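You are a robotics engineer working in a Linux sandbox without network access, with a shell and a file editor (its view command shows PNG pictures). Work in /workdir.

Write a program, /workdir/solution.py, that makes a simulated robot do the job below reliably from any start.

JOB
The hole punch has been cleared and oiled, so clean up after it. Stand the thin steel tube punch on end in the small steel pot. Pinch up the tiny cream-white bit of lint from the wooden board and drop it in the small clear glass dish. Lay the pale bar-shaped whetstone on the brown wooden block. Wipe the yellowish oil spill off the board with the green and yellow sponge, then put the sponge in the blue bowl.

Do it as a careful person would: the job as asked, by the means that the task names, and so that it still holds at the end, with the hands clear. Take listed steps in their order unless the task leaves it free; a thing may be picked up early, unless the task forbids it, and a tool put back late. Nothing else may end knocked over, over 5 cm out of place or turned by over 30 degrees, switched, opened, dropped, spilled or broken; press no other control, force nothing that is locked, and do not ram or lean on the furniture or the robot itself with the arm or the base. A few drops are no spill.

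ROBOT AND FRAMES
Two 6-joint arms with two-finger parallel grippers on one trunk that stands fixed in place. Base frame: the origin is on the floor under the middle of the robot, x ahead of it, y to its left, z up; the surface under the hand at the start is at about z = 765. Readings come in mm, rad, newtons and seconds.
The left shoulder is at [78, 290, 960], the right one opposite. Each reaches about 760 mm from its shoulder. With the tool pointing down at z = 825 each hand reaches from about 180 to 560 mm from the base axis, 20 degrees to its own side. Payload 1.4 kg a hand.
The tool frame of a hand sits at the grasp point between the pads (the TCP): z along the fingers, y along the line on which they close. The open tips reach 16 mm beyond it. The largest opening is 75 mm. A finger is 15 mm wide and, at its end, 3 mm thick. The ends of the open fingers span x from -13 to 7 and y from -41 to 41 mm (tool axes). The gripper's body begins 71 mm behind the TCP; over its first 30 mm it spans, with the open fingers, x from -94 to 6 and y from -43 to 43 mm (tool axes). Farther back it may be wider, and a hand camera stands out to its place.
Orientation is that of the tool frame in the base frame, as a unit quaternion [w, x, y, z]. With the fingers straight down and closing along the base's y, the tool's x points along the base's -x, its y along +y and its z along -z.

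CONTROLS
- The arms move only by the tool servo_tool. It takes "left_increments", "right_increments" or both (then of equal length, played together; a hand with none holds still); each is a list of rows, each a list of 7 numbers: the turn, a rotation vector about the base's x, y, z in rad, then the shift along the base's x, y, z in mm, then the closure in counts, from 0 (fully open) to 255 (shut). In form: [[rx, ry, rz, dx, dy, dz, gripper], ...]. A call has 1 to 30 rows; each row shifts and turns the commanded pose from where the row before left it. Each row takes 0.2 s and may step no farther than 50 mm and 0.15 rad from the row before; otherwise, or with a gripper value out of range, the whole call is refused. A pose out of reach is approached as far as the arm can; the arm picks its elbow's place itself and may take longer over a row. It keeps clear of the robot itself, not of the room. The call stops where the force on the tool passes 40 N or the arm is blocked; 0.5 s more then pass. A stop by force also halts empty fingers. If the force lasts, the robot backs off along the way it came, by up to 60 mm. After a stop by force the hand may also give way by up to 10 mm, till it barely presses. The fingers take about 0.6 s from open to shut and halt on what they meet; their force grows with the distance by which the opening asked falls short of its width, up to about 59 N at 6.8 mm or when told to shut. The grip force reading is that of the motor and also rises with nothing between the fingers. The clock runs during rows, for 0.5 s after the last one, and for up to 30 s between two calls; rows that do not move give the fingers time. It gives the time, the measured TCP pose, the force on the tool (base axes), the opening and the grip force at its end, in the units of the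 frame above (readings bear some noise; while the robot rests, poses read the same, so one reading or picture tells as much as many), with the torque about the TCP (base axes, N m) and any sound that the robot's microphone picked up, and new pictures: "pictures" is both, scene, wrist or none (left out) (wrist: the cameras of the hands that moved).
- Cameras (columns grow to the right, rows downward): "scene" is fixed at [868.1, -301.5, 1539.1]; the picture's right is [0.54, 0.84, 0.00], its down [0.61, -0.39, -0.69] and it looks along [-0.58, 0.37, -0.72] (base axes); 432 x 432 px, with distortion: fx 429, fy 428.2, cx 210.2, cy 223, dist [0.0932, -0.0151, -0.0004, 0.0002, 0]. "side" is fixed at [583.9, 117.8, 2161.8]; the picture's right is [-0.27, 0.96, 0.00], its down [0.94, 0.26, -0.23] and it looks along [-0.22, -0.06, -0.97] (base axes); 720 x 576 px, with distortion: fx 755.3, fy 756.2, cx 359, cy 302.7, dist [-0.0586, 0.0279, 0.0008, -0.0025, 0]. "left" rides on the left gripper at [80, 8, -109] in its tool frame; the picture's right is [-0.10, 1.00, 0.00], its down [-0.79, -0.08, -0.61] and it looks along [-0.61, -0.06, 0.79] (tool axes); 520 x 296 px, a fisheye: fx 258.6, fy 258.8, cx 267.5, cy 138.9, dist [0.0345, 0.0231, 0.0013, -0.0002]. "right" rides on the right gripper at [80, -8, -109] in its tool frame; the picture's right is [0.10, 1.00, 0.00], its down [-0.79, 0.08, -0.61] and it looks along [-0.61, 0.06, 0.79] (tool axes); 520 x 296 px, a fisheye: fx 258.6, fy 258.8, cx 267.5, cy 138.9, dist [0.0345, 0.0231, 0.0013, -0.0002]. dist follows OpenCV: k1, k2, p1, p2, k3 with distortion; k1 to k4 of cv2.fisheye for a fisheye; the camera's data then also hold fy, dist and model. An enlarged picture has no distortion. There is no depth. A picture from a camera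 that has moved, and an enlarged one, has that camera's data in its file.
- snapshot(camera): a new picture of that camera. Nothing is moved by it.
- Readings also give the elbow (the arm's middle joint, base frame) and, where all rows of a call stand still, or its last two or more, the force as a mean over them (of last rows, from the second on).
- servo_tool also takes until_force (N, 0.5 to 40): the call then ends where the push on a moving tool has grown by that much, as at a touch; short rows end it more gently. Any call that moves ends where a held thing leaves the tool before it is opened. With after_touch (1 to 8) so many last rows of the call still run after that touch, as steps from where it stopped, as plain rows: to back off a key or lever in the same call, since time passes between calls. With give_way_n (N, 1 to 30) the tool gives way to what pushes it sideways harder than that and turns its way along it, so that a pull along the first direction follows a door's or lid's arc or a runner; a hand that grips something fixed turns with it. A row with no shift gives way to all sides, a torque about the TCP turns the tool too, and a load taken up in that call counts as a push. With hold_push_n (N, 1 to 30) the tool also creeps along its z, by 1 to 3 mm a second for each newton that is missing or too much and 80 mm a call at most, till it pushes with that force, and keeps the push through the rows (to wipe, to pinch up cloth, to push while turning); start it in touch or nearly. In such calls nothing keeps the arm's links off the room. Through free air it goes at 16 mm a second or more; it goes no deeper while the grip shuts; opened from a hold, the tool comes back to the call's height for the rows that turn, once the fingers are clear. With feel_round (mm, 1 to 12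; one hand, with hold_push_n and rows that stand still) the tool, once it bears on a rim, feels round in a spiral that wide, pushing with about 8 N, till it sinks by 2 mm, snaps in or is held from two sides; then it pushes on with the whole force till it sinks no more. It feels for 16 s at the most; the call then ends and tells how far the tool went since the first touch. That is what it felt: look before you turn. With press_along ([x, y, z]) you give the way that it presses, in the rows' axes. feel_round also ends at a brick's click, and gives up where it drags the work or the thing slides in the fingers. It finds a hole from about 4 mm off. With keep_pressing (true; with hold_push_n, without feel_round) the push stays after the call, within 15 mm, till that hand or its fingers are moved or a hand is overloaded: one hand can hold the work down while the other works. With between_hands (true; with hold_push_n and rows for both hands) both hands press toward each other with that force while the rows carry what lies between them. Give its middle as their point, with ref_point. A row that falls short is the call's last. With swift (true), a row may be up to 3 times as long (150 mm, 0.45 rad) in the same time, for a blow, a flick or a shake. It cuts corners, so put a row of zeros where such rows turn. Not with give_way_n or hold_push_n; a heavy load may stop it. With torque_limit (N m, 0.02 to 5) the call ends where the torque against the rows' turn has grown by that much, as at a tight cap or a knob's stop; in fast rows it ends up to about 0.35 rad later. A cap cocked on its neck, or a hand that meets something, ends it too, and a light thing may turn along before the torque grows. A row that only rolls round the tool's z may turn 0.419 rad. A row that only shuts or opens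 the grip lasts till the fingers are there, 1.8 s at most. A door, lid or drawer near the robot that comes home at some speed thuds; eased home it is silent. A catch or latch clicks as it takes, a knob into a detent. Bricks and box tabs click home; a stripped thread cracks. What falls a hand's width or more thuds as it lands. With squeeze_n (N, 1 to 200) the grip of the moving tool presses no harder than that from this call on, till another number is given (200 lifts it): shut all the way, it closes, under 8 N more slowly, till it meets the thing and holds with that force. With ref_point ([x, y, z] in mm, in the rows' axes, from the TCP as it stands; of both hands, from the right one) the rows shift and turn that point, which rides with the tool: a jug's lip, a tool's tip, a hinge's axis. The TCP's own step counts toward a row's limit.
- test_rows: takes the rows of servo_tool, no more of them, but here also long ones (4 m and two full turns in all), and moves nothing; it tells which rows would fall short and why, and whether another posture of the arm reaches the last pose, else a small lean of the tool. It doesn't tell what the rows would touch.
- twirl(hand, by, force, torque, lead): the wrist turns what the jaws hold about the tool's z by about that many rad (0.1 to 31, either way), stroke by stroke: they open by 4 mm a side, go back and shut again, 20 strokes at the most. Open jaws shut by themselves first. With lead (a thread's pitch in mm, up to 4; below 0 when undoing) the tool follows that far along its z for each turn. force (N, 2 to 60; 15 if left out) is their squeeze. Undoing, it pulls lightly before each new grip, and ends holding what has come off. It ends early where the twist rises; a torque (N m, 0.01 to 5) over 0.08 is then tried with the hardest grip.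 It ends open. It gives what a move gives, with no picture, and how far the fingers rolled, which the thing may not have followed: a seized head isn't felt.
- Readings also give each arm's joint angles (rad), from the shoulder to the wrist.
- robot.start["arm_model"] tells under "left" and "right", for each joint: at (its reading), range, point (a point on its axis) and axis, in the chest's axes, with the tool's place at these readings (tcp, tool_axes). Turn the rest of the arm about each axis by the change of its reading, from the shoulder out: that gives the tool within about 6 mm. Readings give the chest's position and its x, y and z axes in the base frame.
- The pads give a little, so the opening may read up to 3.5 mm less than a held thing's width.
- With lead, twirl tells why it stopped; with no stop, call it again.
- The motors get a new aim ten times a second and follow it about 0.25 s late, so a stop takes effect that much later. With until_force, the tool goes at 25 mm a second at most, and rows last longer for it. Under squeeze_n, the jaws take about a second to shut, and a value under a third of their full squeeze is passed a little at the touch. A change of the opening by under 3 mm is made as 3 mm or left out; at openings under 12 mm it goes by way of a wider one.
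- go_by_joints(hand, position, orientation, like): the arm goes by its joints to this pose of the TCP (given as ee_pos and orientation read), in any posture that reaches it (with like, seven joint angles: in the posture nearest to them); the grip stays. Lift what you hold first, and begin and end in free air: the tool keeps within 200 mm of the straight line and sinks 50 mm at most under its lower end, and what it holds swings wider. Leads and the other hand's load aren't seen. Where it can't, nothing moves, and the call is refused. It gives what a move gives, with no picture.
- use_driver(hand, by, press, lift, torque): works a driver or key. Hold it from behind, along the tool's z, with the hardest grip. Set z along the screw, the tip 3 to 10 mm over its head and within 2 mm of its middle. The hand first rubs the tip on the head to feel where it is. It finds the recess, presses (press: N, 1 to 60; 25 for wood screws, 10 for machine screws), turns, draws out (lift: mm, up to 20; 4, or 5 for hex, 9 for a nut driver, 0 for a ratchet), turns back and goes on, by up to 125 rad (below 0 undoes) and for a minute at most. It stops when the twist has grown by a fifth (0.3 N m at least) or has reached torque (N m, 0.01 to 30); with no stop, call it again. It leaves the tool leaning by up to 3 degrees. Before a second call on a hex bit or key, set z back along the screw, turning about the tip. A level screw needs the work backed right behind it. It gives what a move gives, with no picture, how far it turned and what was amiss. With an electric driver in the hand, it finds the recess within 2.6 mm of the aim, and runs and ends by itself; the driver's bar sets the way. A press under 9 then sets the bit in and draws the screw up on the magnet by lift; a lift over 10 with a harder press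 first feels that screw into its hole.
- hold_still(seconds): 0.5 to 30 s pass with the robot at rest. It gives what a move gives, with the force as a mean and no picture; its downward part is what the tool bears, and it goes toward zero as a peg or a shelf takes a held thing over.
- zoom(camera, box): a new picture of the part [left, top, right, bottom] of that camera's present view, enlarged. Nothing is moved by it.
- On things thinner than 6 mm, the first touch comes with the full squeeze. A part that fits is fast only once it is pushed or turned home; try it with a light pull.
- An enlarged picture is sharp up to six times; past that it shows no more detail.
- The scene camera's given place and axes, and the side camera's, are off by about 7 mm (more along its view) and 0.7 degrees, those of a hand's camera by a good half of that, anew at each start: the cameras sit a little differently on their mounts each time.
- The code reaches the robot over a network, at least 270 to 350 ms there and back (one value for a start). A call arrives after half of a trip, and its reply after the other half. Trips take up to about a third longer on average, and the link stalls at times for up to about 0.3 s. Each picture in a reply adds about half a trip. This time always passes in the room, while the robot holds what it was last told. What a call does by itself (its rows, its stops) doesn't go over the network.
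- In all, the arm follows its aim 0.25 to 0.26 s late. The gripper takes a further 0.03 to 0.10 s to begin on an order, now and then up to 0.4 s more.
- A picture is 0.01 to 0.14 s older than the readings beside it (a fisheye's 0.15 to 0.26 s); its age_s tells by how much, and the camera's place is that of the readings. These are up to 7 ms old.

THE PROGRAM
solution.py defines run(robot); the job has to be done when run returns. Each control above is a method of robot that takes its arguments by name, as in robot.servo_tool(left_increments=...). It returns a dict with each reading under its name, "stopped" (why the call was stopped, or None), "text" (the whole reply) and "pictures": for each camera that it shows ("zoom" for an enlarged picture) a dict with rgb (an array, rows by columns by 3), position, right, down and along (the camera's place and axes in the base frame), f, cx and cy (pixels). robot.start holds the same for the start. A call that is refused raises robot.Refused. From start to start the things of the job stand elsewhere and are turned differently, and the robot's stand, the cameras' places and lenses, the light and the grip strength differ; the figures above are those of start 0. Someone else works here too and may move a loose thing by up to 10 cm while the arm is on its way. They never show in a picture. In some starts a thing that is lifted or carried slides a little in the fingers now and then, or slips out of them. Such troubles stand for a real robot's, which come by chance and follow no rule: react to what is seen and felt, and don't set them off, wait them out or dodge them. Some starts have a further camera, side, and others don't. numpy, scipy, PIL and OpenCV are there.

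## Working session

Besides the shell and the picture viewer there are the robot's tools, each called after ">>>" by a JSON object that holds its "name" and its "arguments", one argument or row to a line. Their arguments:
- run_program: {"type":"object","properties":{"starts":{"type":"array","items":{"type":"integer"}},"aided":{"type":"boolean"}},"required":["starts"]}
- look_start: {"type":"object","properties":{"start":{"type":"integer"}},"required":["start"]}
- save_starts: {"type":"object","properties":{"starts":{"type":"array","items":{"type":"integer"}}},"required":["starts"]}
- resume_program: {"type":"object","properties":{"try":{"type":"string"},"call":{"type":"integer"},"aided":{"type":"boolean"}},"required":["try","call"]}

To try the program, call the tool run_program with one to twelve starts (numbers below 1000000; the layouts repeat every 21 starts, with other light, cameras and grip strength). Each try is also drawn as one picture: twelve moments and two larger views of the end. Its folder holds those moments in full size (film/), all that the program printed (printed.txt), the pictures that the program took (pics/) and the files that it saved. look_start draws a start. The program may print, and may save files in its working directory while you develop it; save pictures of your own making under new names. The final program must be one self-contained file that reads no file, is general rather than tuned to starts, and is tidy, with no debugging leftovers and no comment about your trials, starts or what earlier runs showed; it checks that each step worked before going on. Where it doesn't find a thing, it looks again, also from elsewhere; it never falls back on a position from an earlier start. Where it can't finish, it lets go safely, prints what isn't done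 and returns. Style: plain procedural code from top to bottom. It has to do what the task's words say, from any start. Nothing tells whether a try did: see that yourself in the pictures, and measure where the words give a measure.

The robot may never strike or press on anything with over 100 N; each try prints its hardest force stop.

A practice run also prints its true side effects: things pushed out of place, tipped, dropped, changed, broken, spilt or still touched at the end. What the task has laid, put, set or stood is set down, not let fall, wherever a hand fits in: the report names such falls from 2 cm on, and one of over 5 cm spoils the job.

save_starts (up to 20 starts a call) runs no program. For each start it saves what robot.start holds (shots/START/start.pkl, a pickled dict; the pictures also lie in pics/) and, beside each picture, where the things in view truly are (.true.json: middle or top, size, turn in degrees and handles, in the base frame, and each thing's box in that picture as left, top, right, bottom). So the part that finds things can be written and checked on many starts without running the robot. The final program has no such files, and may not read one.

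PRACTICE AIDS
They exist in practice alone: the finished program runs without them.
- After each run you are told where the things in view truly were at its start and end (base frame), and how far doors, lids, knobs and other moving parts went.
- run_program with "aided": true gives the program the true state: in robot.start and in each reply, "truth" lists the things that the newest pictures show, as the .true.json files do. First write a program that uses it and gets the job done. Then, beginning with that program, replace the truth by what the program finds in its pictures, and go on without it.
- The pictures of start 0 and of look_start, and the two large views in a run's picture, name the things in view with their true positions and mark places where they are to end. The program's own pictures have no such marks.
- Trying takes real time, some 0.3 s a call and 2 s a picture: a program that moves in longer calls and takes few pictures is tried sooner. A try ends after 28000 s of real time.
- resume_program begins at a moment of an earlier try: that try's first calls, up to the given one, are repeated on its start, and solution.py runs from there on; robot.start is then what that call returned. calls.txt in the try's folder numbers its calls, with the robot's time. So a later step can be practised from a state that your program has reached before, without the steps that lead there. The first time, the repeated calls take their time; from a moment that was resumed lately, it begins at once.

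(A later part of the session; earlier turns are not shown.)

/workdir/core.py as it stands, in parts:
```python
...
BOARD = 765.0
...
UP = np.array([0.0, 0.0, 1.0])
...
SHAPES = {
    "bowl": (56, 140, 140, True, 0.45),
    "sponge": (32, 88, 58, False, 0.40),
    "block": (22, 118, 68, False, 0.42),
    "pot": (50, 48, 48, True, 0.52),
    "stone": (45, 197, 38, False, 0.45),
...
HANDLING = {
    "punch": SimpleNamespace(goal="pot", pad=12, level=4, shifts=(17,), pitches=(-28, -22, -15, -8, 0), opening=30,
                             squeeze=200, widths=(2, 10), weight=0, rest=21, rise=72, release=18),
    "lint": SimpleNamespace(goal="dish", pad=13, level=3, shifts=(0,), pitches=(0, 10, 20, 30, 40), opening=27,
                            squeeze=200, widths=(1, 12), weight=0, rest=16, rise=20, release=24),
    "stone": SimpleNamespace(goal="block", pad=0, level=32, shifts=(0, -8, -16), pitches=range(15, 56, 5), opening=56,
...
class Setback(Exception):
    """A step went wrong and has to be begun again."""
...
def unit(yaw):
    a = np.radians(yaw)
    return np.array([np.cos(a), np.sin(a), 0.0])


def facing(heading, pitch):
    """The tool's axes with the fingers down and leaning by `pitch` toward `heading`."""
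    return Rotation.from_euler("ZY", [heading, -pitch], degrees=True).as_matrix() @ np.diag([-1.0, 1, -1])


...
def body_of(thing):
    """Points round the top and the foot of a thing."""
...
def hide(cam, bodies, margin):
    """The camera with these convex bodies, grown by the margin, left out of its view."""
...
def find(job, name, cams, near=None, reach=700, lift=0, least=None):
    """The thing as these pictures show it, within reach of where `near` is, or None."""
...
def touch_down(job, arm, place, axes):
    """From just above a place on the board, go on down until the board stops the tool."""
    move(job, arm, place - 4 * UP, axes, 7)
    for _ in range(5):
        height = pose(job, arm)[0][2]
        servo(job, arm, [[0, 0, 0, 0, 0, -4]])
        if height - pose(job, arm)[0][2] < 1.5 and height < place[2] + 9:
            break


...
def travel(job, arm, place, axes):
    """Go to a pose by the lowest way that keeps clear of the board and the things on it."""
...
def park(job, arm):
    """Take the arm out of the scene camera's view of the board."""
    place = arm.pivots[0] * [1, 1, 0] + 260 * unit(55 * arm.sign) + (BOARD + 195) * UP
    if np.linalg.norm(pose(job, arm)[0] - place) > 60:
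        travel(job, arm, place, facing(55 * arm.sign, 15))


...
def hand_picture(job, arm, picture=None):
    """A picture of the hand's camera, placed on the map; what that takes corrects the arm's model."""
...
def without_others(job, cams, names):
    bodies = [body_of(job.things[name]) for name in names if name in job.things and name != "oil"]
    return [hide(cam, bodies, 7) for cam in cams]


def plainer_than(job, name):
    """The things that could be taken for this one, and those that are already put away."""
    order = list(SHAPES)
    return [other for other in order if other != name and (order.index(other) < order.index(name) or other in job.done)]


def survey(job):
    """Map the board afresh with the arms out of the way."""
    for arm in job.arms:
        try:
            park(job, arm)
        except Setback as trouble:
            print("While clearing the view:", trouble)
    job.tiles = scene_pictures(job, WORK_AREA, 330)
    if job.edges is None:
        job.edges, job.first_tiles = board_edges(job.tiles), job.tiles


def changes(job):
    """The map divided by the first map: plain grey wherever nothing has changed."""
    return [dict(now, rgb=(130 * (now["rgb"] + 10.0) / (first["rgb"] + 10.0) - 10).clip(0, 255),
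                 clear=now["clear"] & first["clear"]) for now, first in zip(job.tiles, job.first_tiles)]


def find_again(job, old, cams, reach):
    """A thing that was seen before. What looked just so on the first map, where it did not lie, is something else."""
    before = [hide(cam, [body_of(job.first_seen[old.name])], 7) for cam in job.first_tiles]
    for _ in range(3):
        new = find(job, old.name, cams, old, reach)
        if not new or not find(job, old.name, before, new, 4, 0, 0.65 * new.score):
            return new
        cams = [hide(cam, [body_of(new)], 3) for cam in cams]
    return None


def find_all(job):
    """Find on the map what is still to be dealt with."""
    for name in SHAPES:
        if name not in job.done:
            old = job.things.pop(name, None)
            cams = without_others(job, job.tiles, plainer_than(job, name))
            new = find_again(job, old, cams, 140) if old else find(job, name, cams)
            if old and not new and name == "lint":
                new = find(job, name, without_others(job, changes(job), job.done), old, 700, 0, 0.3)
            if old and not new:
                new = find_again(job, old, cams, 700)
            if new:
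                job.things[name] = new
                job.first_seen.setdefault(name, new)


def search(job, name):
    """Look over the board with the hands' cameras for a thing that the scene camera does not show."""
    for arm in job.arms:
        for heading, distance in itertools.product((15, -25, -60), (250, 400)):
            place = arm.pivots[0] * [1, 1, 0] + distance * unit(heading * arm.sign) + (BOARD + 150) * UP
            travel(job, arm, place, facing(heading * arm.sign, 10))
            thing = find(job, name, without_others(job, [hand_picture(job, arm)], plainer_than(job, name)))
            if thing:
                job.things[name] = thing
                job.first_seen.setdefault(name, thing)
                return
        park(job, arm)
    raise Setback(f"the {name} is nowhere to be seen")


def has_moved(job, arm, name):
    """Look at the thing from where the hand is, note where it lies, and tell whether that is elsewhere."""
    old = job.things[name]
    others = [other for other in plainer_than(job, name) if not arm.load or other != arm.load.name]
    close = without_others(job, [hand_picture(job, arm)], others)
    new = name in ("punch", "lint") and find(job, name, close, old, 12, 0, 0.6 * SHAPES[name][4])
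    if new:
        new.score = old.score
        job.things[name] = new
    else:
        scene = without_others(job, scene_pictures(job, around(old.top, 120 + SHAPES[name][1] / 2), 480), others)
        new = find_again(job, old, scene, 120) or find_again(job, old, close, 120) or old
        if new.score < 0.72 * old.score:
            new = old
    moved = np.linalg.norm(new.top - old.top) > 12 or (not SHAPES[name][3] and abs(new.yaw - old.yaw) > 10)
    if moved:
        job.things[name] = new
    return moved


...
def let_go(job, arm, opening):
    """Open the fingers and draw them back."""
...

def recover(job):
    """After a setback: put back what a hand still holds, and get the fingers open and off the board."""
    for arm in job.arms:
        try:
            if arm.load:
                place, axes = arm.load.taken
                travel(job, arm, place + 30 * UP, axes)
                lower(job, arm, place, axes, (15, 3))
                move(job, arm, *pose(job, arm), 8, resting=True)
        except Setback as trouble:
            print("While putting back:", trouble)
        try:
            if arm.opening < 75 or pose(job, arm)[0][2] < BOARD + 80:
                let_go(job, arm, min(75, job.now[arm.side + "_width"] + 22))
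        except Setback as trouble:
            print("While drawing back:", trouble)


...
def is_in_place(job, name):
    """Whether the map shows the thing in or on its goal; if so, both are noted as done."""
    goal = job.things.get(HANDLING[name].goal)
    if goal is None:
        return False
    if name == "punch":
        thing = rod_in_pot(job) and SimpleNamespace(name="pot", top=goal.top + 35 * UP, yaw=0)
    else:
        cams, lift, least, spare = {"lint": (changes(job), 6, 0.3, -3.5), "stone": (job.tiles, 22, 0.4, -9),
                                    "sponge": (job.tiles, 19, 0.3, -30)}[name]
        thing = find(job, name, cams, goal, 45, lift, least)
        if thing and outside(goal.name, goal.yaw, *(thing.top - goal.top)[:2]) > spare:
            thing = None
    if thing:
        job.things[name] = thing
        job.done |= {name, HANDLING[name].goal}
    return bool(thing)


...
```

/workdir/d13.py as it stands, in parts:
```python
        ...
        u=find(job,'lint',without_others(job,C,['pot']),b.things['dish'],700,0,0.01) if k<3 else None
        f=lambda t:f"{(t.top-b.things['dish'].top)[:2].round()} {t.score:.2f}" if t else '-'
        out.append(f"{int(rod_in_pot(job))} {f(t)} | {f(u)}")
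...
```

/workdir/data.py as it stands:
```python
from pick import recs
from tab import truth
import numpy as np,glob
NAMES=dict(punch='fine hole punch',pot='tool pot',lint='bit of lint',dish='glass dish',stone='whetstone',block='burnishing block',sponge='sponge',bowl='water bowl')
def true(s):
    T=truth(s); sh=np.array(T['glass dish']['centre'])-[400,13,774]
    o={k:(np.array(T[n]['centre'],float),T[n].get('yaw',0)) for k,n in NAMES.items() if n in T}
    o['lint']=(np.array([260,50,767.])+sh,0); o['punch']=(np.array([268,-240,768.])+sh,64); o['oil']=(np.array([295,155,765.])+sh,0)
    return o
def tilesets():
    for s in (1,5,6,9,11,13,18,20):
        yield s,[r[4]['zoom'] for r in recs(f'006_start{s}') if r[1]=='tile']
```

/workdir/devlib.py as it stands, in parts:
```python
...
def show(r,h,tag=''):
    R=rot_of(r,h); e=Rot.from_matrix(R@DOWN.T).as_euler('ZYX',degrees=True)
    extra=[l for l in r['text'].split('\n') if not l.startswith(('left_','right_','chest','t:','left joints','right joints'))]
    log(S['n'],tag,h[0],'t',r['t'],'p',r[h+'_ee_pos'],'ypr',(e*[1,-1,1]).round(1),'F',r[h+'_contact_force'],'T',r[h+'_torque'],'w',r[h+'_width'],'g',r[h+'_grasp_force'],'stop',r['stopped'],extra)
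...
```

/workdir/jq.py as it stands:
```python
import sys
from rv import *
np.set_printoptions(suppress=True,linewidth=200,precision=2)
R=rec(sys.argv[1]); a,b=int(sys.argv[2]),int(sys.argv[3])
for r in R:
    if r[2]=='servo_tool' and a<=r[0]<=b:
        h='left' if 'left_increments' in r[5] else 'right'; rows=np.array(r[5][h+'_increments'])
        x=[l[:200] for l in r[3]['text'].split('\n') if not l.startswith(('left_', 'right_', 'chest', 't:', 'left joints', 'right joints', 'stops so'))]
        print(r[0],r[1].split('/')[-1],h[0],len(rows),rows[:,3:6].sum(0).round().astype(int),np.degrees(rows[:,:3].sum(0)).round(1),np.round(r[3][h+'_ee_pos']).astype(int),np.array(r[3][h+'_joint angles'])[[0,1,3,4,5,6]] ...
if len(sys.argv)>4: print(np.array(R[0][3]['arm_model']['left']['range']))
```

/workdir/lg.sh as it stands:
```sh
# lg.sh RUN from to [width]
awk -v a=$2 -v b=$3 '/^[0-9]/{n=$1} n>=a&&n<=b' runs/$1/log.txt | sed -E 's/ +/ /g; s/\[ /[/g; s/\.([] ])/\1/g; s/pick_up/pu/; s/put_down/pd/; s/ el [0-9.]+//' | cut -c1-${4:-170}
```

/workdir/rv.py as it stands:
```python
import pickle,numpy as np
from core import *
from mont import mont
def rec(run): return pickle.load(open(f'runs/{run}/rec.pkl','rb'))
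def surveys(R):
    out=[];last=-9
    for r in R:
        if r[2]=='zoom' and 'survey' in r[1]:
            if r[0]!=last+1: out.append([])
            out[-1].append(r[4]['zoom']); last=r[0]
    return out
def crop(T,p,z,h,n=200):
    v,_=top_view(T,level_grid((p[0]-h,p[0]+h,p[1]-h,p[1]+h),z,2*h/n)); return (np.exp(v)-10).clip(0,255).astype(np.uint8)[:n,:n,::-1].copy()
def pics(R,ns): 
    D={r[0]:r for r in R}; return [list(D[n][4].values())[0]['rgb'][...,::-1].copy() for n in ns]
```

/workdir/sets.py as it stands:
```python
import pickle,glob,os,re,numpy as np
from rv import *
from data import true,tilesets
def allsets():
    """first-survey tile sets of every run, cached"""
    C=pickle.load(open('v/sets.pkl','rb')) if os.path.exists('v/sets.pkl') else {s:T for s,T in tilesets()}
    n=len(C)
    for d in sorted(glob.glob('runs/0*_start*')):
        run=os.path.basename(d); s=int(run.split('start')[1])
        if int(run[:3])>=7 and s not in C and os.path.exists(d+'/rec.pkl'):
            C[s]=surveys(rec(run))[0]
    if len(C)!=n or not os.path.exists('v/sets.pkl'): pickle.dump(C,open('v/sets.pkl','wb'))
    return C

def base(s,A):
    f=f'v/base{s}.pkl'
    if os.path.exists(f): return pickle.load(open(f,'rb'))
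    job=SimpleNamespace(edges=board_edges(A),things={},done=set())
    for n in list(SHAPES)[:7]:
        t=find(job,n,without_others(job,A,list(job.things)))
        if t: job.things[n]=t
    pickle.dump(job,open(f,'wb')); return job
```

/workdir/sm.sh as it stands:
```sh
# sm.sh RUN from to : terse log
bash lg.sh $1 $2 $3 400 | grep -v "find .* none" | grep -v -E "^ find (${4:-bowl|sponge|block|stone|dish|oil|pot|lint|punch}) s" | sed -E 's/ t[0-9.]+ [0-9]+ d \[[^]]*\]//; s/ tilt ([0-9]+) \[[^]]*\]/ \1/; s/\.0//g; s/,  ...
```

```bash
cd /workdir && python3 - <<'EOF'
s=open('core.py').read()
def rep(a,b,n=1):
    global s
    assert s.count(a)==n,(a,s.count(a))
    s=s.replace(a,b)
a=s.index('def changes(job)'); b=s.index('def find_again')
s=s[:a]+'''def changes(job):
    """The map divided by the first map, plain grey where nothing has changed, without what is already put away."""
    bodies = [body_of(things[name]) for things in (job.first_seen, job.things) for name in job.done - {"oil"}]
    return [hide(dict(now, rgb=(130 * (now["rgb"] + 10.0) / (first["rgb"] + 10.0) - 10).clip(0, 255),
                      clear=now["clear"] & first["clear"]), bodies, 10) for now, first in zip(job.tiles, job.first_tiles)]


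'''+s[b:]
rep('''find(job, name, without_others(job, changes(job), job.done), old, 700, 0, 0.3)''','''find(job, name, changes(job), old, 700, 0, 0.15)''')
a=s.index('def search(job'); b=s.index('def has_moved')
s=s[:a]+'''def search(job, name):
    """Look over the board with the hands' cameras for a thing that the scene camera does not show."""
    best = None
    for arm in job.arms:
        for heading, distance in itertools.product((15, -25, -60), (250, 400)):
            if best and best.score > 1.5 * SHAPES[name][4]:
                break
            place = arm.pivots[0] * [1, 1, 0] + distance * unit(heading * arm.sign) + (BOARD + 150) * UP
            travel(job, arm, place, facing(heading * arm.sign, 10))
            cams = without_others(job, [hand_picture(job, arm)], plainer_than(job, name))
            least = 0.8 * SHAPES[name][4] if name == "punch" else None
            thing = find_again(job, job.first_seen[name], cams, 700) if name in job.first_seen else find(job, name, cams, least=least)
            if thing and (not best or thing.score > best.score):
                best = thing
        park(job, arm)
    if not best:
        raise Setback(f"the {name} is nowhere to be seen")
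    job.things[name] = best
    job.first_seen.setdefault(name, best)


'''+s[b:]
rep('''def recover(job):''','''def recover(job, name):''')
rep('''let_go(job, arm, min(75, job.now[arm.side + "_width"] + 22))''','''let_go(job, arm, np.clip(job.now[arm.side + "_width"] + 15, HANDLING[name].release, 75))''')
rep('''recover(job)
''','''recover(job, name)
''')
rep('''            except Setback as trouble:
                print(f"Setback with''','''            except (Setback, robot.Refused) as trouble:
                print(f"Setback with''')
rep('''        for _ in range(5):
            try:
                find_all''','''        for _ in range(6):
            try:
                find_all''')
open('core.py','w').write(s)
EOF
cat > d14.py <<'EOF'
from sets import *
import sys
ims=[]
for run in sys.argv[1:]:
    R=rec(run); S=surveys(R); A=S[0]; s=int(run.split('start')[1]); b=base(s,A)
    b.things['punch']=find(b,'punch',without_others(b,A,list(b.things)))
    out=[]
    for k,B in enumerate(S[1:2]):
        B=B[-len(A):]
        job=SimpleNamespace(edges=b.edges,things=dict(b.things),first_seen=dict(b.things),done={'punch','pot'},tiles=[hide(c,[],0) for c in B],first_tiles=[hide(c,[],0) for c in A])
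        job.things['punch']=SimpleNamespace(name="pot", top=b.things['pot'].top + 35 * UP, yaw=0)
        C=changes(job)
        u=find(job,'lint',C,b.things['dish'],700,0,0.01)
        f=lambda t:f"{(t.top-b.things['dish'].top)[:2].round()} {t.score:.2f}" if t else '-'
        out.append(f"{f(u)}")
        if s==30: cv2.imwrite('v/a.png',np.hstack([crop(X,b.things['dish'].top,768,50,250) for X in (A,B,C)]))
    print(run,' ;; '.join(out),flush=True)
EOF
OMP_NUM_THREADS=1 python3 d14.py 008_start0 008_start4 009_start2 009_start30 > o1.txt 2>&1 &
OMP_NUM_THREADS=1 python3 d14.py 009_start31 009_start33 009_start36 009_start39 > o2.txt 2>&1; wait; cat o1.txt o2.txt
```

```text
008_start0 [-107. -215.] 0.17
008_start4 [-51. 252.] 0.09
009_start2 [-106. -202.] 0.13
009_start30 [-12.  25.] 0.21
009_start31 [-61. 255.] 0.06
009_start33 [-127.  243.] 0.08
009_start36 [ -36. -205.] 0.10
009_start39 [-112. -215.] 0.06
```

View /workdir/v/a.png

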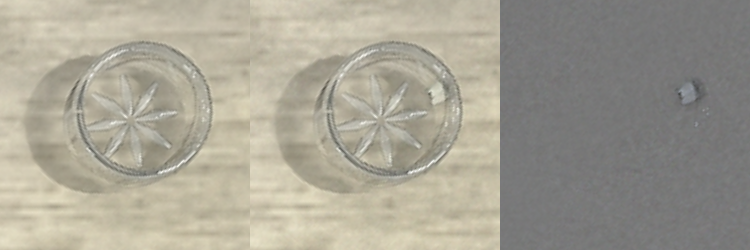

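```bash
cd /workdir && sed -i 's/(changes(job), 6, 0.3, -3.5)/(changes(job), 6, 0.2, -6)/' core.py && cat core.py shim.py > solution.py && python3 -c "import solution" && rm -f log.txt
```

```text
(no output)
```

>>> {"name": "run_program", "arguments": {
  "starts": [60,51,46,52],
  "aided": true
}}

```text
start 60: the program ran to its end; ended at 293 s after 150 calls; force stops 0; side effects: none; picture: runs/014_start60/film.png
truly, at the start (base frame, mm): fine hole punch middle [368.0, -240.0, 768.0], turned 64.0 degrees; tool pot middle [511.0, -217.0, 790.0], turned -17.0 degrees; glass dish middle [500.0, 13.0, 774.0], turned -90.0 degrees; whetstone middle [599.0, 130.0, 788.0], turned 0.0 degrees; burnishing block middle [636.0, -95.0, 776.0], turned -9.0 degrees; sponge middle [326.0, 261.0, 781.0]; water bowl middle [570.0, 236.0, 793.0], turned -178.0 degrees; stitched belt middle [415.0, -470.0, 775.0], its own corners [[394.0, 16.0, 766.0], [350.0, -966.0, 770.0], [466.0, -743.0, 779.0], [429.0, -316.0, 766.0]], 100% lying open; cobbler's hammer middle [501.0, -398.0, 778.0], turned 46.0 degrees; belt blank middle [488.0, -565.0, 734.0], its own corners [[911.0, -564.0, 771.0], [273.0, -566.0, 758.0], [276.0, -485.0, 464.0], [912.0, -582.0, 772.0]], 100% lying open; belt blank middle [494.0, -557.0, 728.0], its own corners [[847.0, -530.0, 768.0], [247.0, -535.0, 436.0], [266.0, -583.0, 751.0], [936.0, -554.0, 770.0]], 100% lying open; belt blank middle [506.0, -559.0, 737.0], its own corners [[919.0, -537.0, 766.0], [295.0, -509.0, 505.0], [295.0, -527.0, 502.0], [679.0, -574.0, 767.0]], 100% lying open; belt blank middle [509.0, -522.0, 726.0], its own corners [[627.0, -489.0, 781.0], [461.0, -554.0, 797.0], [289.0, -479.0, 424.0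], [961.0, -528.0, 764.0]], 100% lying open; belt blank middle [474.0, -607.0, 721.0], its own corners [[900.0, -584.0, 773.0], [240.0, -567.0, 418.0], [245.0, -618.0, 715.0], [470.0, -631.0, 779.0]], 100% lying open; belt blank middle [499.0, -584.0, 731.0], its own corners [[925.0, -572.0, 770.0], [276.0, -478.0, 482.0], [269.0, -577.0, 671.0], [808.0, -606.0, 767.0]], 100% lying open; belt blank middle [500.0, -562.0, 722.0], its own corners [[941.0, -557.0, 768.0], [284.0, -449.0, 433.0], [284.0, -466.0, 427.0], [942.0, -574.0, 762.0]], 100% lying open
truly, at the end (base frame, mm): fine hole punch middle [528.0, -213.0, 808.0], turned 19.0 degrees; tool pot middle [511.0, -217.0, 790.0], turned -17.0 degrees; bit of lint middle [507.0, 11.0, 773.0], turned -75.0 degrees; glass dish middle [500.0, 13.0, 774.0], turned -90.0 degrees; whetstone middle [614.0, -82.0, 809.0], turned -37.0 degrees; burnishing block middle [635.0, -94.0, 776.0], turned -8.0 degrees; sponge middle [569.0, 252.0, 800.0]; water bowl middle [568.0, 252.0, 793.0], turned 174.0 degrees; stitched belt middle [415.0, -470.0, 775.0], its own corners [[394.0, 16.0, 766.0], [350.0, -966.0, 770.0], [466.0, -743.0, 779.0], [429.0, -316.0, 766.0]], 100% lying open; belt blank middle [488.0, -565.0, 734.0], its own corners [[911.0, -564.0, 771.0], [273.0, -566.0, 758.0], [276.0, -485.0, 464.0], [912.0, -582.0, 772.0]], 100% lying open; belt blank middle [451.0, -648.0, 716.0], its own corners [[719.0, -498.0, 785.0], [224.0, -608.0, 366.0], [632.0, -718.0, 777.0], [700.0, -708.0, 778.0]], 99% lying open; belt blank middle [474.0, -607.0, 721.0], its own corners [[900.0, -584.0, 773.0], [240.0, -567.0, 418.0], [245.0, -618.0, 715.0], [470.0, -631.0, 779.0]], 100% lying open; belt blank middle [494.0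, -557.0, 728.0], its own corners [[847.0, -530.0, 768.0], [247.0, -535.0, 436.0], [266.0, -583.0, 751.0], [936.0, -554.0, 770.0]], 100% lying open; belt blank middle [498.0, -621.0, 730.0], its own corners [[915.0, -594.0, 772.0], [232.0, -584.0, 436.0], [230.0, -634.0, 670.0], [400.0, -658.0, 782.0]], 100% lying open; belt blank middle [495.0, -591.0, 724.0], its own corners [[948.0, -605.0, 771.0], [260.0, -516.0, 409.0], [253.0, -532.0, 406.0], [587.0, -618.0, 779.0]], 100% lying open; belt blank middle [499.0, -584.0, 731.0], its own corners [[925.0, -572.0, 770.0], [276.0, -478.0, 482.0], [269.0, -577.0, 671.0], [808.0, -606.0, 767.0]], 100% lying open
truly, parts that move: spark wheel turns from 0 (shut) to 360 (open) degrees: -0 at the start, -0 to -0 on the way, -0 at the end; gas lever slides from 0 (shut) to 3 (open) mm: -0 at the start, -0 to -0 on the way, -0 at the end
Setback with the stone: the fingers do not go down beside the stone
Setback with the stone: stopped in row 2 (left hand): the arm was blocked; the commanded pose is now the measured one
While putting back: stopped in row 8 (left hand): the arm was blocked; the commanded pose is now the measured one
All done.

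start 51: the program ran to its end; ended at 297 s after 151 calls; force stops 0; side effects: none; picture: runs/014_start51/film.png
truly, at the start (base frame, mm): fine hole punch middle [368.0, -290.0, 768.0], turned 64.0 degrees; tool pot middle [611.0, -233.0, 793.0], turned -69.0 degrees; glass dish middle [500.0, -37.0, 774.0], turned -90.0 degrees; whetstone middle [599.0, 80.0, 788.0], turned 0.0 degrees; burnishing block middle [613.0, -115.0, 776.0], turned -144.0 degrees; sponge middle [352.0, 279.0, 781.0]; water bowl middle [598.0, 275.0, 793.0], turned -159.0 degrees; cobbler's hammer middle [501.0, -448.0, 778.0], turned 46.0 degrees; looped strap middle [604.0, -332.0, 774.0], its own corners [[254.0, -258.0, 761.0], [485.0, -631.0, 791.0], [766.0, -377.0, 765.0], [755.0, -215.0, 766.0]], 96% lying open; steel rule middle [584.0, 398.0, 762.0], turned 14.0 degrees
truly, at the end (base frame, mm): fine hole punch middle [632.0, -234.0, 809.0], turned 9.0 degrees; tool pot middle [611.0, -233.0, 793.0], turned -69.0 degrees; glass dish middle [500.0, -37.0, 774.0], turned -90.0 degrees; whetstone middle [590.0, -109.0, 809.0], turned 29.0 degrees; burnishing block middle [613.0, -115.0, 776.0], turned -144.0 degrees; sponge middle [601.0, 275.0, 798.0]; water bowl middle [598.0, 275.0, 793.0], turned -159.0 degrees; stitched belt middle [415.0, -520.0, 775.0], its own corners [[394.0, -34.0, 766.0], [350.0, -1016.0, 770.0], [466.0, -793.0, 779.0], [429.0, -366.0, 766.0]], 100% lying open; belt blank middle [488.0, -615.0, 734.0], its own corners [[911.0, -614.0, 771.0], [273.0, -616.0, 758.0], [276.0, -535.0, 464.0], [912.0, -632.0, 772.0]], 100% lying open; belt blank middle [494.0, -607.0, 728.0], its own corners [[847.0, -580.0, 768.0], [247.0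, -585.0, 436.0], [266.0, -633.0, 751.0], [936.0, -604.0, 770.0]], 100% lying open; belt blank middle [474.0, -657.0, 721.0], its own corners [[900.0, -634.0, 773.0], [240.0, -617.0, 418.0], [245.0, -668.0, 715.0], [470.0, -681.0, 779.0]], 100% lying open; belt blank middle [451.0, -698.0, 716.0], its own corners [[718.0, -548.0, 785.0], [224.0, -658.0, 366.0], [632.0, -768.0, 777.0], [700.0, -758.0, 778.0]], 99% lying open; brown paper middle [420.0, 751.0, 769.0], its own corners [[348.0, 810.0, 774.0], [388.0, 676.0, 780.0], [478.0, 687.0, 785.0], [463.0, 835.0, 774.0]], 100% lying open; belt blank middle [499.0, -634.0, 731.0], its own corners [[925.0, -622.0, 770.0], [276.0, -528.0, 482.0], [269.0, -627.0, 671.0], [808.0, -656.0, 767.0]], 100% lying open; belt blank middle [495.0, -641.0, 724.0], its own corners [[948.0, -655.0, 771.0], [260.0, -566.0, 409.0], [253.0, -582.0, 406.0], [587.0, -668.0, 779.0]], 100% lying open; belt blank middle [506.0, -609.0, 737.0], its own corners [[919.0, -587.0, 766.0], [295.0, -559.0, 505.0], [295.0, -577.0, 502.0], [679.0, -624.0, 767.0]], 100% lying open
truly, parts that move: spark wheel turns from 0 (shut) to 360 (open) degrees: -0 at the start, -0 to -0 on the way, -0 at the end; gas lever slides from 0 (shut) to 3 (open) mm: -0 at the start, -0 to -0 on the way, -0 at the end
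Setback with the lint: the lint is not between the fingers
Setback with the stone: stopped in row 2 (right hand): the arm was blocked; the commanded pose is now the measured one
While putting back: stopped in row 7 (right hand): the arm was blocked; the commanded pose is now the measured one
All done.

start 46: the program ran to its end; ended at 317 s after 157 calls; force stops 0; side effects: none; picture: runs/014_start46/film.png
truly, at the start (base frame, mm): fine hole punch middle [368.0, -240.0, 768.0], turned 64.0 degrees; tool pot middle [636.0, -212.0, 790.0], turned -137.0 degrees; glass dish middle [500.0, 13.0, 774.0], turned -90.0 degrees; whetstone middle [599.0, 130.0, 788.0], turned 0.0 degrees; burnishing block middle [666.0, -61.0, 776.0], turned -104.0 degrees; sponge middle [403.0, 272.0, 781.0]; water bowl middle [601.0, 286.0, 793.0], turned -26.0 degrees; stitched belt middle [415.0, -470.0, 775.0], its own corners [[394.0, 16.0, 766.0], [350.0, -966.0, 770.0], [466.0, -743.0, 779.0], [429.0, -316.0, 766.0]], 100% lying open; cobbler's hammer middle [501.0, -398.0, 778.0], turned 46.0 degrees; belt blank middle [488.0, -565.0, 734.0], its own corners [[911.0, -564.0, 771.0], [273.0, -566.0, 758.0], [276.0, -485.0, 464.0], [912.0, -582.0, 772.0]], 100% lying open; belt blank middle [494.0, -557.0, 728.0], its own corners [[847.0, -530.0, 768.0], [247.0, -535.0, 436.0], [266.0, -583.0, 751.0], [936.0, -554.0, 770.0]], 100% lying open; belt blank middle [509.0, -522.0, 726.0], its own corners [[627.0, -489.0, 781.0], [461.0, -554.0, 797.0], [289.0, -479.0, 424.0], [961.0, -528.0, 764.0]], 100% lying open; belt blank middle [506.0, -559.0, 737.0], its own corners [[919.0, -537.0, 766.0], [295.0, -509.0, 505.0], [295.0, -527.0, 502.0], [679.0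, -574.0, 767.0]], 100% lying open; belt blank middle [499.0, -584.0, 731.0], its own corners [[925.0, -572.0, 770.0], [276.0, -478.0, 482.0], [269.0, -577.0, 671.0], [808.0, -606.0, 767.0]], 100% lying open; belt blank middle [474.0, -607.0, 721.0], its own corners [[900.0, -584.0, 773.0], [240.0, -567.0, 418.0], [245.0, -618.0, 715.0], [470.0, -631.0, 779.0]], 100% lying open; belt blank middle [500.0, -562.0, 722.0], its own corners [[941.0, -557.0, 768.0], [284.0, -449.0, 433.0], [284.0, -466.0, 427.0], [942.0, -574.0, 762.0]], 100% lying open
truly, at the end (base frame, mm): fine hole punch middle [654.0, -211.0, 808.0], turned 13.0 degrees; tool pot middle [636.0, -212.0, 790.0], turned -137.0 degrees; bit of lint middle [504.0, 13.0, 773.0], turned -77.0 degrees; glass dish middle [500.0, 13.0, 774.0], turned -90.0 degrees; whetstone middle [664.0, -60.0, 809.0], turned -31.0 degrees; burnishing block middle [666.0, -61.0, 776.0], turned -104.0 degrees; sponge middle [603.0, 285.0, 798.0]; water bowl middle [601.0, 286.0, 793.0], turned -26.0 degrees; stitched belt middle [415.0, -470.0, 775.0], its own corners [[394.0, 16.0, 766.0], [350.0, -966.0, 770.0], [466.0, -743.0, 779.0], [429.0, -316.0, 766.0]], 100% lying open; belt blank middle [488.0, -565.0, 734.0], its own corners [[911.0, -564.0, 771.0], [273.0, -566.0, 758.0], [276.0, -485.0, 464.0], [912.0, -582.0, 772.0]], 100% lying open; belt blank middle [451.0, -648.0, 716.0], its own corners [[719.0, -498.0, 785.0], [224.0, -608.0, 366.0], [632.0, -718.0, 777.0], [700.0, -708.0, 778.0]], 99% lying open; belt blank middle [474.0, -607.0, 721.0], its own corners [[900.0, -584.0, 773.0], [240.0, -567.0, 418.0], [245.0, -618.0, 715.0], [470.0, -631.0, 779.0]], 100% lying open; belt blank middle [494.0, -557.0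, 728.0], its own corners [[847.0, -530.0, 768.0], [247.0, -535.0, 436.0], [266.0, -583.0, 751.0], [936.0, -554.0, 770.0]], 100% lying open; belt blank middle [498.0, -621.0, 730.0], its own corners [[915.0, -594.0, 772.0], [232.0, -584.0, 436.0], [230.0, -634.0, 670.0], [400.0, -658.0, 782.0]], 100% lying open; belt blank middle [495.0, -591.0, 724.0], its own corners [[948.0, -605.0, 771.0], [260.0, -516.0, 409.0], [253.0, -532.0, 406.0], [587.0, -618.0, 779.0]], 100% lying open; belt blank middle [499.0, -584.0, 731.0], its own corners [[925.0, -572.0, 770.0], [276.0, -478.0, 482.0], [269.0, -577.0, 671.0], [808.0, -606.0, 767.0]], 100% lying open
truly, parts that move: spark wheel turns from 0 (shut) to 360 (open) degrees: -0 at the start, -0 to -0 on the way, -0 at the end; gas lever slides from 0 (shut) to 3 (open) mm: -0 at the start, -0 to -0 on the way, -0 at the end
All done.

start 52: the program ran to its end; ended at 285 s after 141 calls; force stops 0; side effects: none; picture: runs/014_start52/film.png
truly, at the start (base frame, mm): fine hole punch middle [368.0, -290.0, 768.0], turned 64.0 degrees; tool pot middle [516.0, -263.0, 791.0], turned -150.0 degrees; glass dish middle [500.0, -37.0, 774.0], turned -90.0 degrees; whetstone middle [599.0, 80.0, 788.0], turned 0.0 degrees; burnishing block middle [632.0, -100.0, 776.0], turned 20.0 degrees; sponge middle [429.0, 243.0, 781.0]; water bowl middle [601.0, 203.0, 793.0], turned 174.0 degrees; cobbler's hammer middle [501.0, -448.0, 778.0], turned 46.0 degrees; looped strap middle [609.0, -333.0, 773.0], its own corners [[260.0, -255.0, 763.0], [485.0, -631.0, 791.0], [766.0, -378.0, 765.0], [767.0, -213.0, 766.0]], 96% lying open
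truly, at the end (base frame, mm): fine hole punch middle [532.0, -269.0, 808.0], turned -22.0 degrees; tool pot middle [517.0, -263.0, 791.0], turned -150.0 degrees; bit of lint middle [504.0, -35.0, 773.0], turned -101.0 degrees; glass dish middle [500.0, -37.0, 774.0], turned -90.0 degrees; whetstone middle [626.0, -102.0, 809.0], turned 20.0 degrees; burnishing block middle [632.0, -100.0, 776.0], turned 20.0 degrees; sponge middle [603.0, 203.0, 797.0]; water bowl middle [601.0, 203.0, 793.0], turned 174.0 degrees; stitched belt middle [415.0, -520.0, 775.0], its own corners [[394.0, -34.0, 766.0], [350.0, -1016.0, 770.0], [466.0, -793.0, 779.0], [429.0, -366.0, 766.0]], 100% lying open; belt blank middle [488.0, -615.0, 734.0], its own corners [[911.0, -614.0, 771.0], [273.0, -616.0, 758.0], [276.0, -535.0, 464.0], [912.0, -632.0, 772.0]], 100% lying open; belt blank middle [494.0, -607.0, 728.0], its own corners [[847.0, -580.0, 768.0], [247.0, -585.0, 436.0], [266.0, -633.0, 751.0], [936.0, -604.0, 770.0]], 100% lying open; belt blank middle [474.0, -657.0, 721.0], its own corners [[900.0, -634.0, 773.0], [240.0, -617.0, 418.0], [245.0, -668.0, 715.0], [470.0, -681.0, 779.0]], 100% lying open; belt blank middle [506.0, -609.0, 737.0], its own corners [[919.0, -587.0, 766.0], [295.0, -559.0, 505.0], [295.0, -577.0, 502.0], [679.0, -624.0, 767.0]], 100% lying open; belt blank middle [451.0, -698.0, 716.0], its own corners [[718.0, -548.0, 785.0], [224.0, -658.0, 366.0], [632.0, -768.0, 777.0], [700.0, -758.0, 778.0]], 99% lying open; belt blank middle [509.0, -572.0, 726.0], its own corners [[627.0, -539.0, 781.0], [461.0, -604.0, 797.0], [289.0, -529.0, 424.0], [961.0, -578.0, 764.0]], 100% lying open; belt blank middle [499.0, -634.0, 731.0], its own corners [[925.0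, -622.0, 770.0], [276.0, -528.0, 482.0], [269.0, -627.0, 671.0], [808.0, -656.0, 767.0]], 100% lying open
truly, parts that move: gas lever slides from 0 (shut) to 3 (open) mm: -0 at the start, -0 to -0 on the way, -0 at the end; spark wheel turns from 0 (shut) to 360 (open) degrees: -0 at the start, -0 to -0 on the way, -0 at the end
All done.
```

```bash
cd /workdir && grep -n -E "choose_grasp|stopped" runs/014_start60/log.txt | cut -c1-60; grep -E -B1 -A0 "choose_grasp" runs/014_start60/log.txt >/dev/null; bash sm.sh 014_start60 52 104 | grep -v -E "^ (find|register)" | cut -c1-200 | head -80
```

```text
22:   choose_grasp right (0, -28, 17)
29:   choose_grasp right (0, -28, 17)
77:   choose_grasp left (-45, 0, 0)
122:   choose_grasp left (0, 55, 0)
154:   choose_grasp left (0, 55, -16)
174:105 put_down/lower l t212.9 2 d [ -1.  -7. -17.] p [604.
176:106 recover/travel/lift l t215.8 8 d [ 20. -14. 110.] p 
191:   choose_grasp left (0, 10, 0)
52 pd/travel l p [487 -1 838] [-31 24 -2] F [-4 3 0] w 6.4 
 TRUE 52 lint [493 7 816] yaw -77 21 | to [501 20 821] err [-5 -1 4] 0.2
55 pd/lower l p [496 5 824] [-30 24 -2] F [-7 3 -0] w 6.4 
 TRUE 55 lint [502 13 802] yaw -76 21 | to [501 20 813] err [0 1 -1] 0.4
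56 pd/lower l p [498 4 817] [-29 24 -2] F [-5 3 -0] w 6.4 
 TRUE 56 lint [504 12 795] yaw -76 21 | to [501 20 803] err [2 -0 2] 0.3
57 pd l p [499 2 810] [-30 25 -2] F [4 -2 1] w 6.4 
 TRUE 57 lint [506 11 788] yaw -76 21 | to [501 20 793] err [3 -3 4] 0.8
58 pd/let_go/grip l p [499 3 806] [-30 25 -2] F [1 -1 1] w 24.3 
 TRUE 58 lint [507 11 773] yaw -75 6
59 pd/let_go l p [482 14 859] [-30 24 -2] F [-2 2 -1] w 24.3 | to [491 28 856] err [-2 1 -9] 1.1
60 survey/park/travel l p [208 521 972] [58 20 -1] F [-2 -5 -4] w 75 | to [209 513 960] err [3 -0 5] 0.4
 is_in_place lint True cpu 47
 choose_grasp left (0 55 0)
67 pu/travel l p [596 124 907] [8 59 -9] F [-8 3 -1] w 75 | to [604 134 887] err [-1 1 1] 0.6
71 pu l p [601 119 861] [8 58 -8] F [-3 1 2] w 75 | to [604 134 837] err [4 -1 5] 0.9
75 pu/lower l p [596 120 846] [7 59 -7] F [2 -2 1] w 56 | to [604 134 827] err [-0 -0 1] 0.3
76 pu/lower l p [596 119 828] [7 58 -7] F [0 0 4] w 56 | to [604 134 811] err [-0 -2 -1] 0.4
77 pu/lower l p [601 118 825] [9 60 -9] F [-1 1 3] w 56 | to [604 134 797] err [5 -3 10] 1.8
78 pu/lower l p [602 118 825] [9 60 -9] F [0 -1 5] w 56 | to [604 134 797] err [5 -2 9] 2
79 recover/let_go/grip l p [601 118 824] [9 60 -9] F [-1 -1 5] w 70.9 
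 TRUE 79 bowl [570 243 793] yaw -177 0
80 recover/let_go l p [553 126 844] [7 57 -6] F [-0 1 0] w 71 
 TRUE 80 bowl [568 252 793] yaw 174 0 | to [571 132 850] err [-10 8 -22] 3.8
 recover done
81 survey/park/travel/lift l p [548 127 867] [6 56 -5] F [-0 0 -1] w 75 | to [561 140 857] err [-5 0 -6] 0.7
82 survey/park/travel l p [202 515 969] [58 20 -0] F [-2 -3 -4] w 75 | to [209 513 960] err [2 -3 3] 0.5
 is_in_place stone False cpu 61
 choose_grasp left (0 55 -16)
89 pu/travel l p [576 125 909] [8 58 -8] F [-2 1 2] w 75 | to [588 134 887] err [-3 5 4] 0.4
93 pu l p [586 120 861] [8 58 -8] F [-1 1 3] w 75 | to [588 134 837] err [4 -2 5] 0.5
97 pu/lower l p [582 122 844] [7 58 -7] F [-5 3 2] w 56 | to [588 134 827] err [0 0 -0] 0.4
98 pu/lower l p [583 120 830] [7 58 -7] F [-1 1 2] w 56 | to [588 134 811] err [-0 -2 1] 0.6
99 pu/lower l p [583 120 814] [6 58 -7] F [-2 0 2] w 56 | to [588 134 797] err [0 -1 -1] 0.4
100 pu/grip l p [583 122 814] [7 58 -7] F [-1 0 3] w 32.5 
101 pu/lift l p [584 121 850] [8 59 -8] F [-1 1 -6] w 32.5 
 TRUE 101 stone [599 128 819] yaw -1 1 | to [588 135 831] err [1 -2 1] 1.1
102 pd/travel l p [620 -92 888] [-29 60 -4] F [-16 10 -4] w 32.5 
 TRUE 102 stone [634 -91 852] yaw -34 1 | to [628 -80 854] err [3 1 12] 1.5
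```

```bash
cd /workdir && bash lg.sh 014_start60 102 112 220| grep -v -E "^ (find|register)"; cat cmdtrace.py | head -40; python3 jq.py 014_start60 100 106;  grep -n -E "stopped" runs/014_start51/log.txt | cut -c1-60
```

```text
102 pd/travel l t208.4 13 d [28 -220 43] p [620 -92 888] [-29 60 -4] F [-16 10 -4] w 32.5 
 TRUE 102 stone [634.0, -91.0, 852.0] yaw -34.0 tilt 1 [828.0, 876.0] | to [628 -80 854] err [3 1 12] 1.5
105 pd/lower l t212.9 2 d [-1 -7 -17] p [604 -88 843] [-30 53 -3] F [1 -1 -1] w 32.5 ['stopped in row 2 (left hand): the arm was blocked; the commanded pose is now the measured one']
 TRUE 105 stone [618.0, -84.0, 810.0] yaw -35.0 tilt 0 [787.0, 832.0] | to [628 -80 846] err [-15 11 -26] 6.0
106 recover/travel/lift l t215.8 8 d [20 -14 110] p [606 -88 874] [-30 52 -3] F [0 -0 -3] w 32.5 ['stopped in row 8 (left hand): the arm was blocked; the commanded pose is now the measured one']
 TRUE 106 stone [618.0, -84.0, 839.0] yaw -35.0 tilt 1 [814.0, 864.0] | to [613 -69 859] err [2 -0 -9] 1.3
107 recover/let_go/grip l t217.5 3 d [0 0 0] p [617 -96 890] [-30 57 -4] F [2 -1 -2] w 55.5 
 TRUE 107 stone [614.0, -82.0, 809.0] yaw -37.0 tilt 0 [787.0, 832.0]
108 recover/let_go l t219.9 8 d [-30 20 47] p [594 -80 956] [-29 59 -4] F [5 -4 0] w 55.5 | to [597 -58 913] err [7 -4 19] 2.3
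 recover done
109 survey/park/travel l t225.0 21 d [-391 599 12] p [201 519 974] [58 21 -0] F [-1 -2 0] w 75.0 | to [209 513 960] err [-1 -0 6] 1.0
 is_in_place stone True cpu 78
 choose_grasp left (0, 10, 0)
import sys
from rv import *
np.set_printoptions(suppress=True,linewidth=200,precision=2)
def Q(q): return Rotation.from_quat(np.roll(q,-1)).as_matrix()
def trace(run):
    R=rec(run); S=R[0][3]; arms={h:make_arm(S,h) for h in ('left','right')}
    for a in arms.values(): a.limits[2,0]=0.24
    C={h:[np.array(S[h+'_ee_pos']),Q(S[h+'_orientation'])] for h in arms}
    for r in R:
        if r[2]!='servo_tool': continue
        h='left' if 'left_increments' in r[5] else 'right'; rows=np.array(r[5][h+'_increments']); d=r[3]
        import re
        m=re.search(r'row (\d+)',d['stopped'] or '')
        for row in rows[:int(m[1])] if m else rows: C[h]=[C[h][0]+row[3:6],turned(row[:3])@C[h][1]]
        p=np.array(d[h+'_ee_pos']); O=Q(d[h+'_orientation']); q=np.array(d[h+'_joint angles'])[JOINTS]
        fp,fo,_,_=forward(arms[h],q[None])
        qc,miss=inverse(arms[h],(C[h][0]-p+fp[0])[None],(C[h][1]@O.T@fo[0])[None])
        yield r,h,C[h][0]-p,np.degrees(np.linalg.norm(turn_between(O,C[h][1]))),qc[0]-q,miss[0],q
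        if d['stopped'] and 'measured' in d['stopped']: C[h]=[p,O]
if __name__=='__main__':
    for r,h,off,ang,dq,miss,q in trace(sys.argv[1]):
        if any(int(a)<=r[0]<=int(b) for a,b in zip(sys.argv[2::2],sys.argv[3::2])):
            print(r[0],r[1].split('/')[-1][:6],h[0],off.round().astype(int),int(np.linalg.norm(off)),round(ang),dq,round(miss),'el',q[2].round(2),np.round(r[3][h+'_contact_force']).astype(int),'STOP' if r[3]['stopped'] else '')
100 grip l 3 [0 0 0] [0. 0. 0.] [583 122 814] [ 0.4   0.74  1.84 -0.42  1.89  0.28] [ 0.   0.2 -0. ] 
101 lift l 13 [27 -9 92] [-3.9 -9.9  0.8] [584 121 850] [ 0.4   0.65  1.84 -0.34  1.89  0.28] [-0.  0. -0.] 
102 travel l 13 [  28 -220   43] [  4.7  -2.7 -33.8] [620 -92 888] [0.61 1.06 0.93 0.12 1.59 0.05] [-0.  -0.1  0.1] 
105 lower l 2 [ -1  -7 -17] [-0.4  0.5 -0.1] [604 -88 843] [0.62 1.11 0.93 0.17 1.59 0.06] [0.2 0.2 0. ] STOP
106 lift l 8 [ 20 -14 110] [-6.5 -9.1  0. ] [606 -88 874] [0.62 1.1  0.8  0.33 1.59 0.06] [-0.1 -0.1  0. ] STOP
174:102 put_down/lower r t212.3 2 d [  3.  -0. -19.] p [ 597
176:103 recover/travel/lift r t215.1 7 d [25. 10. 92.] p [ 5
```

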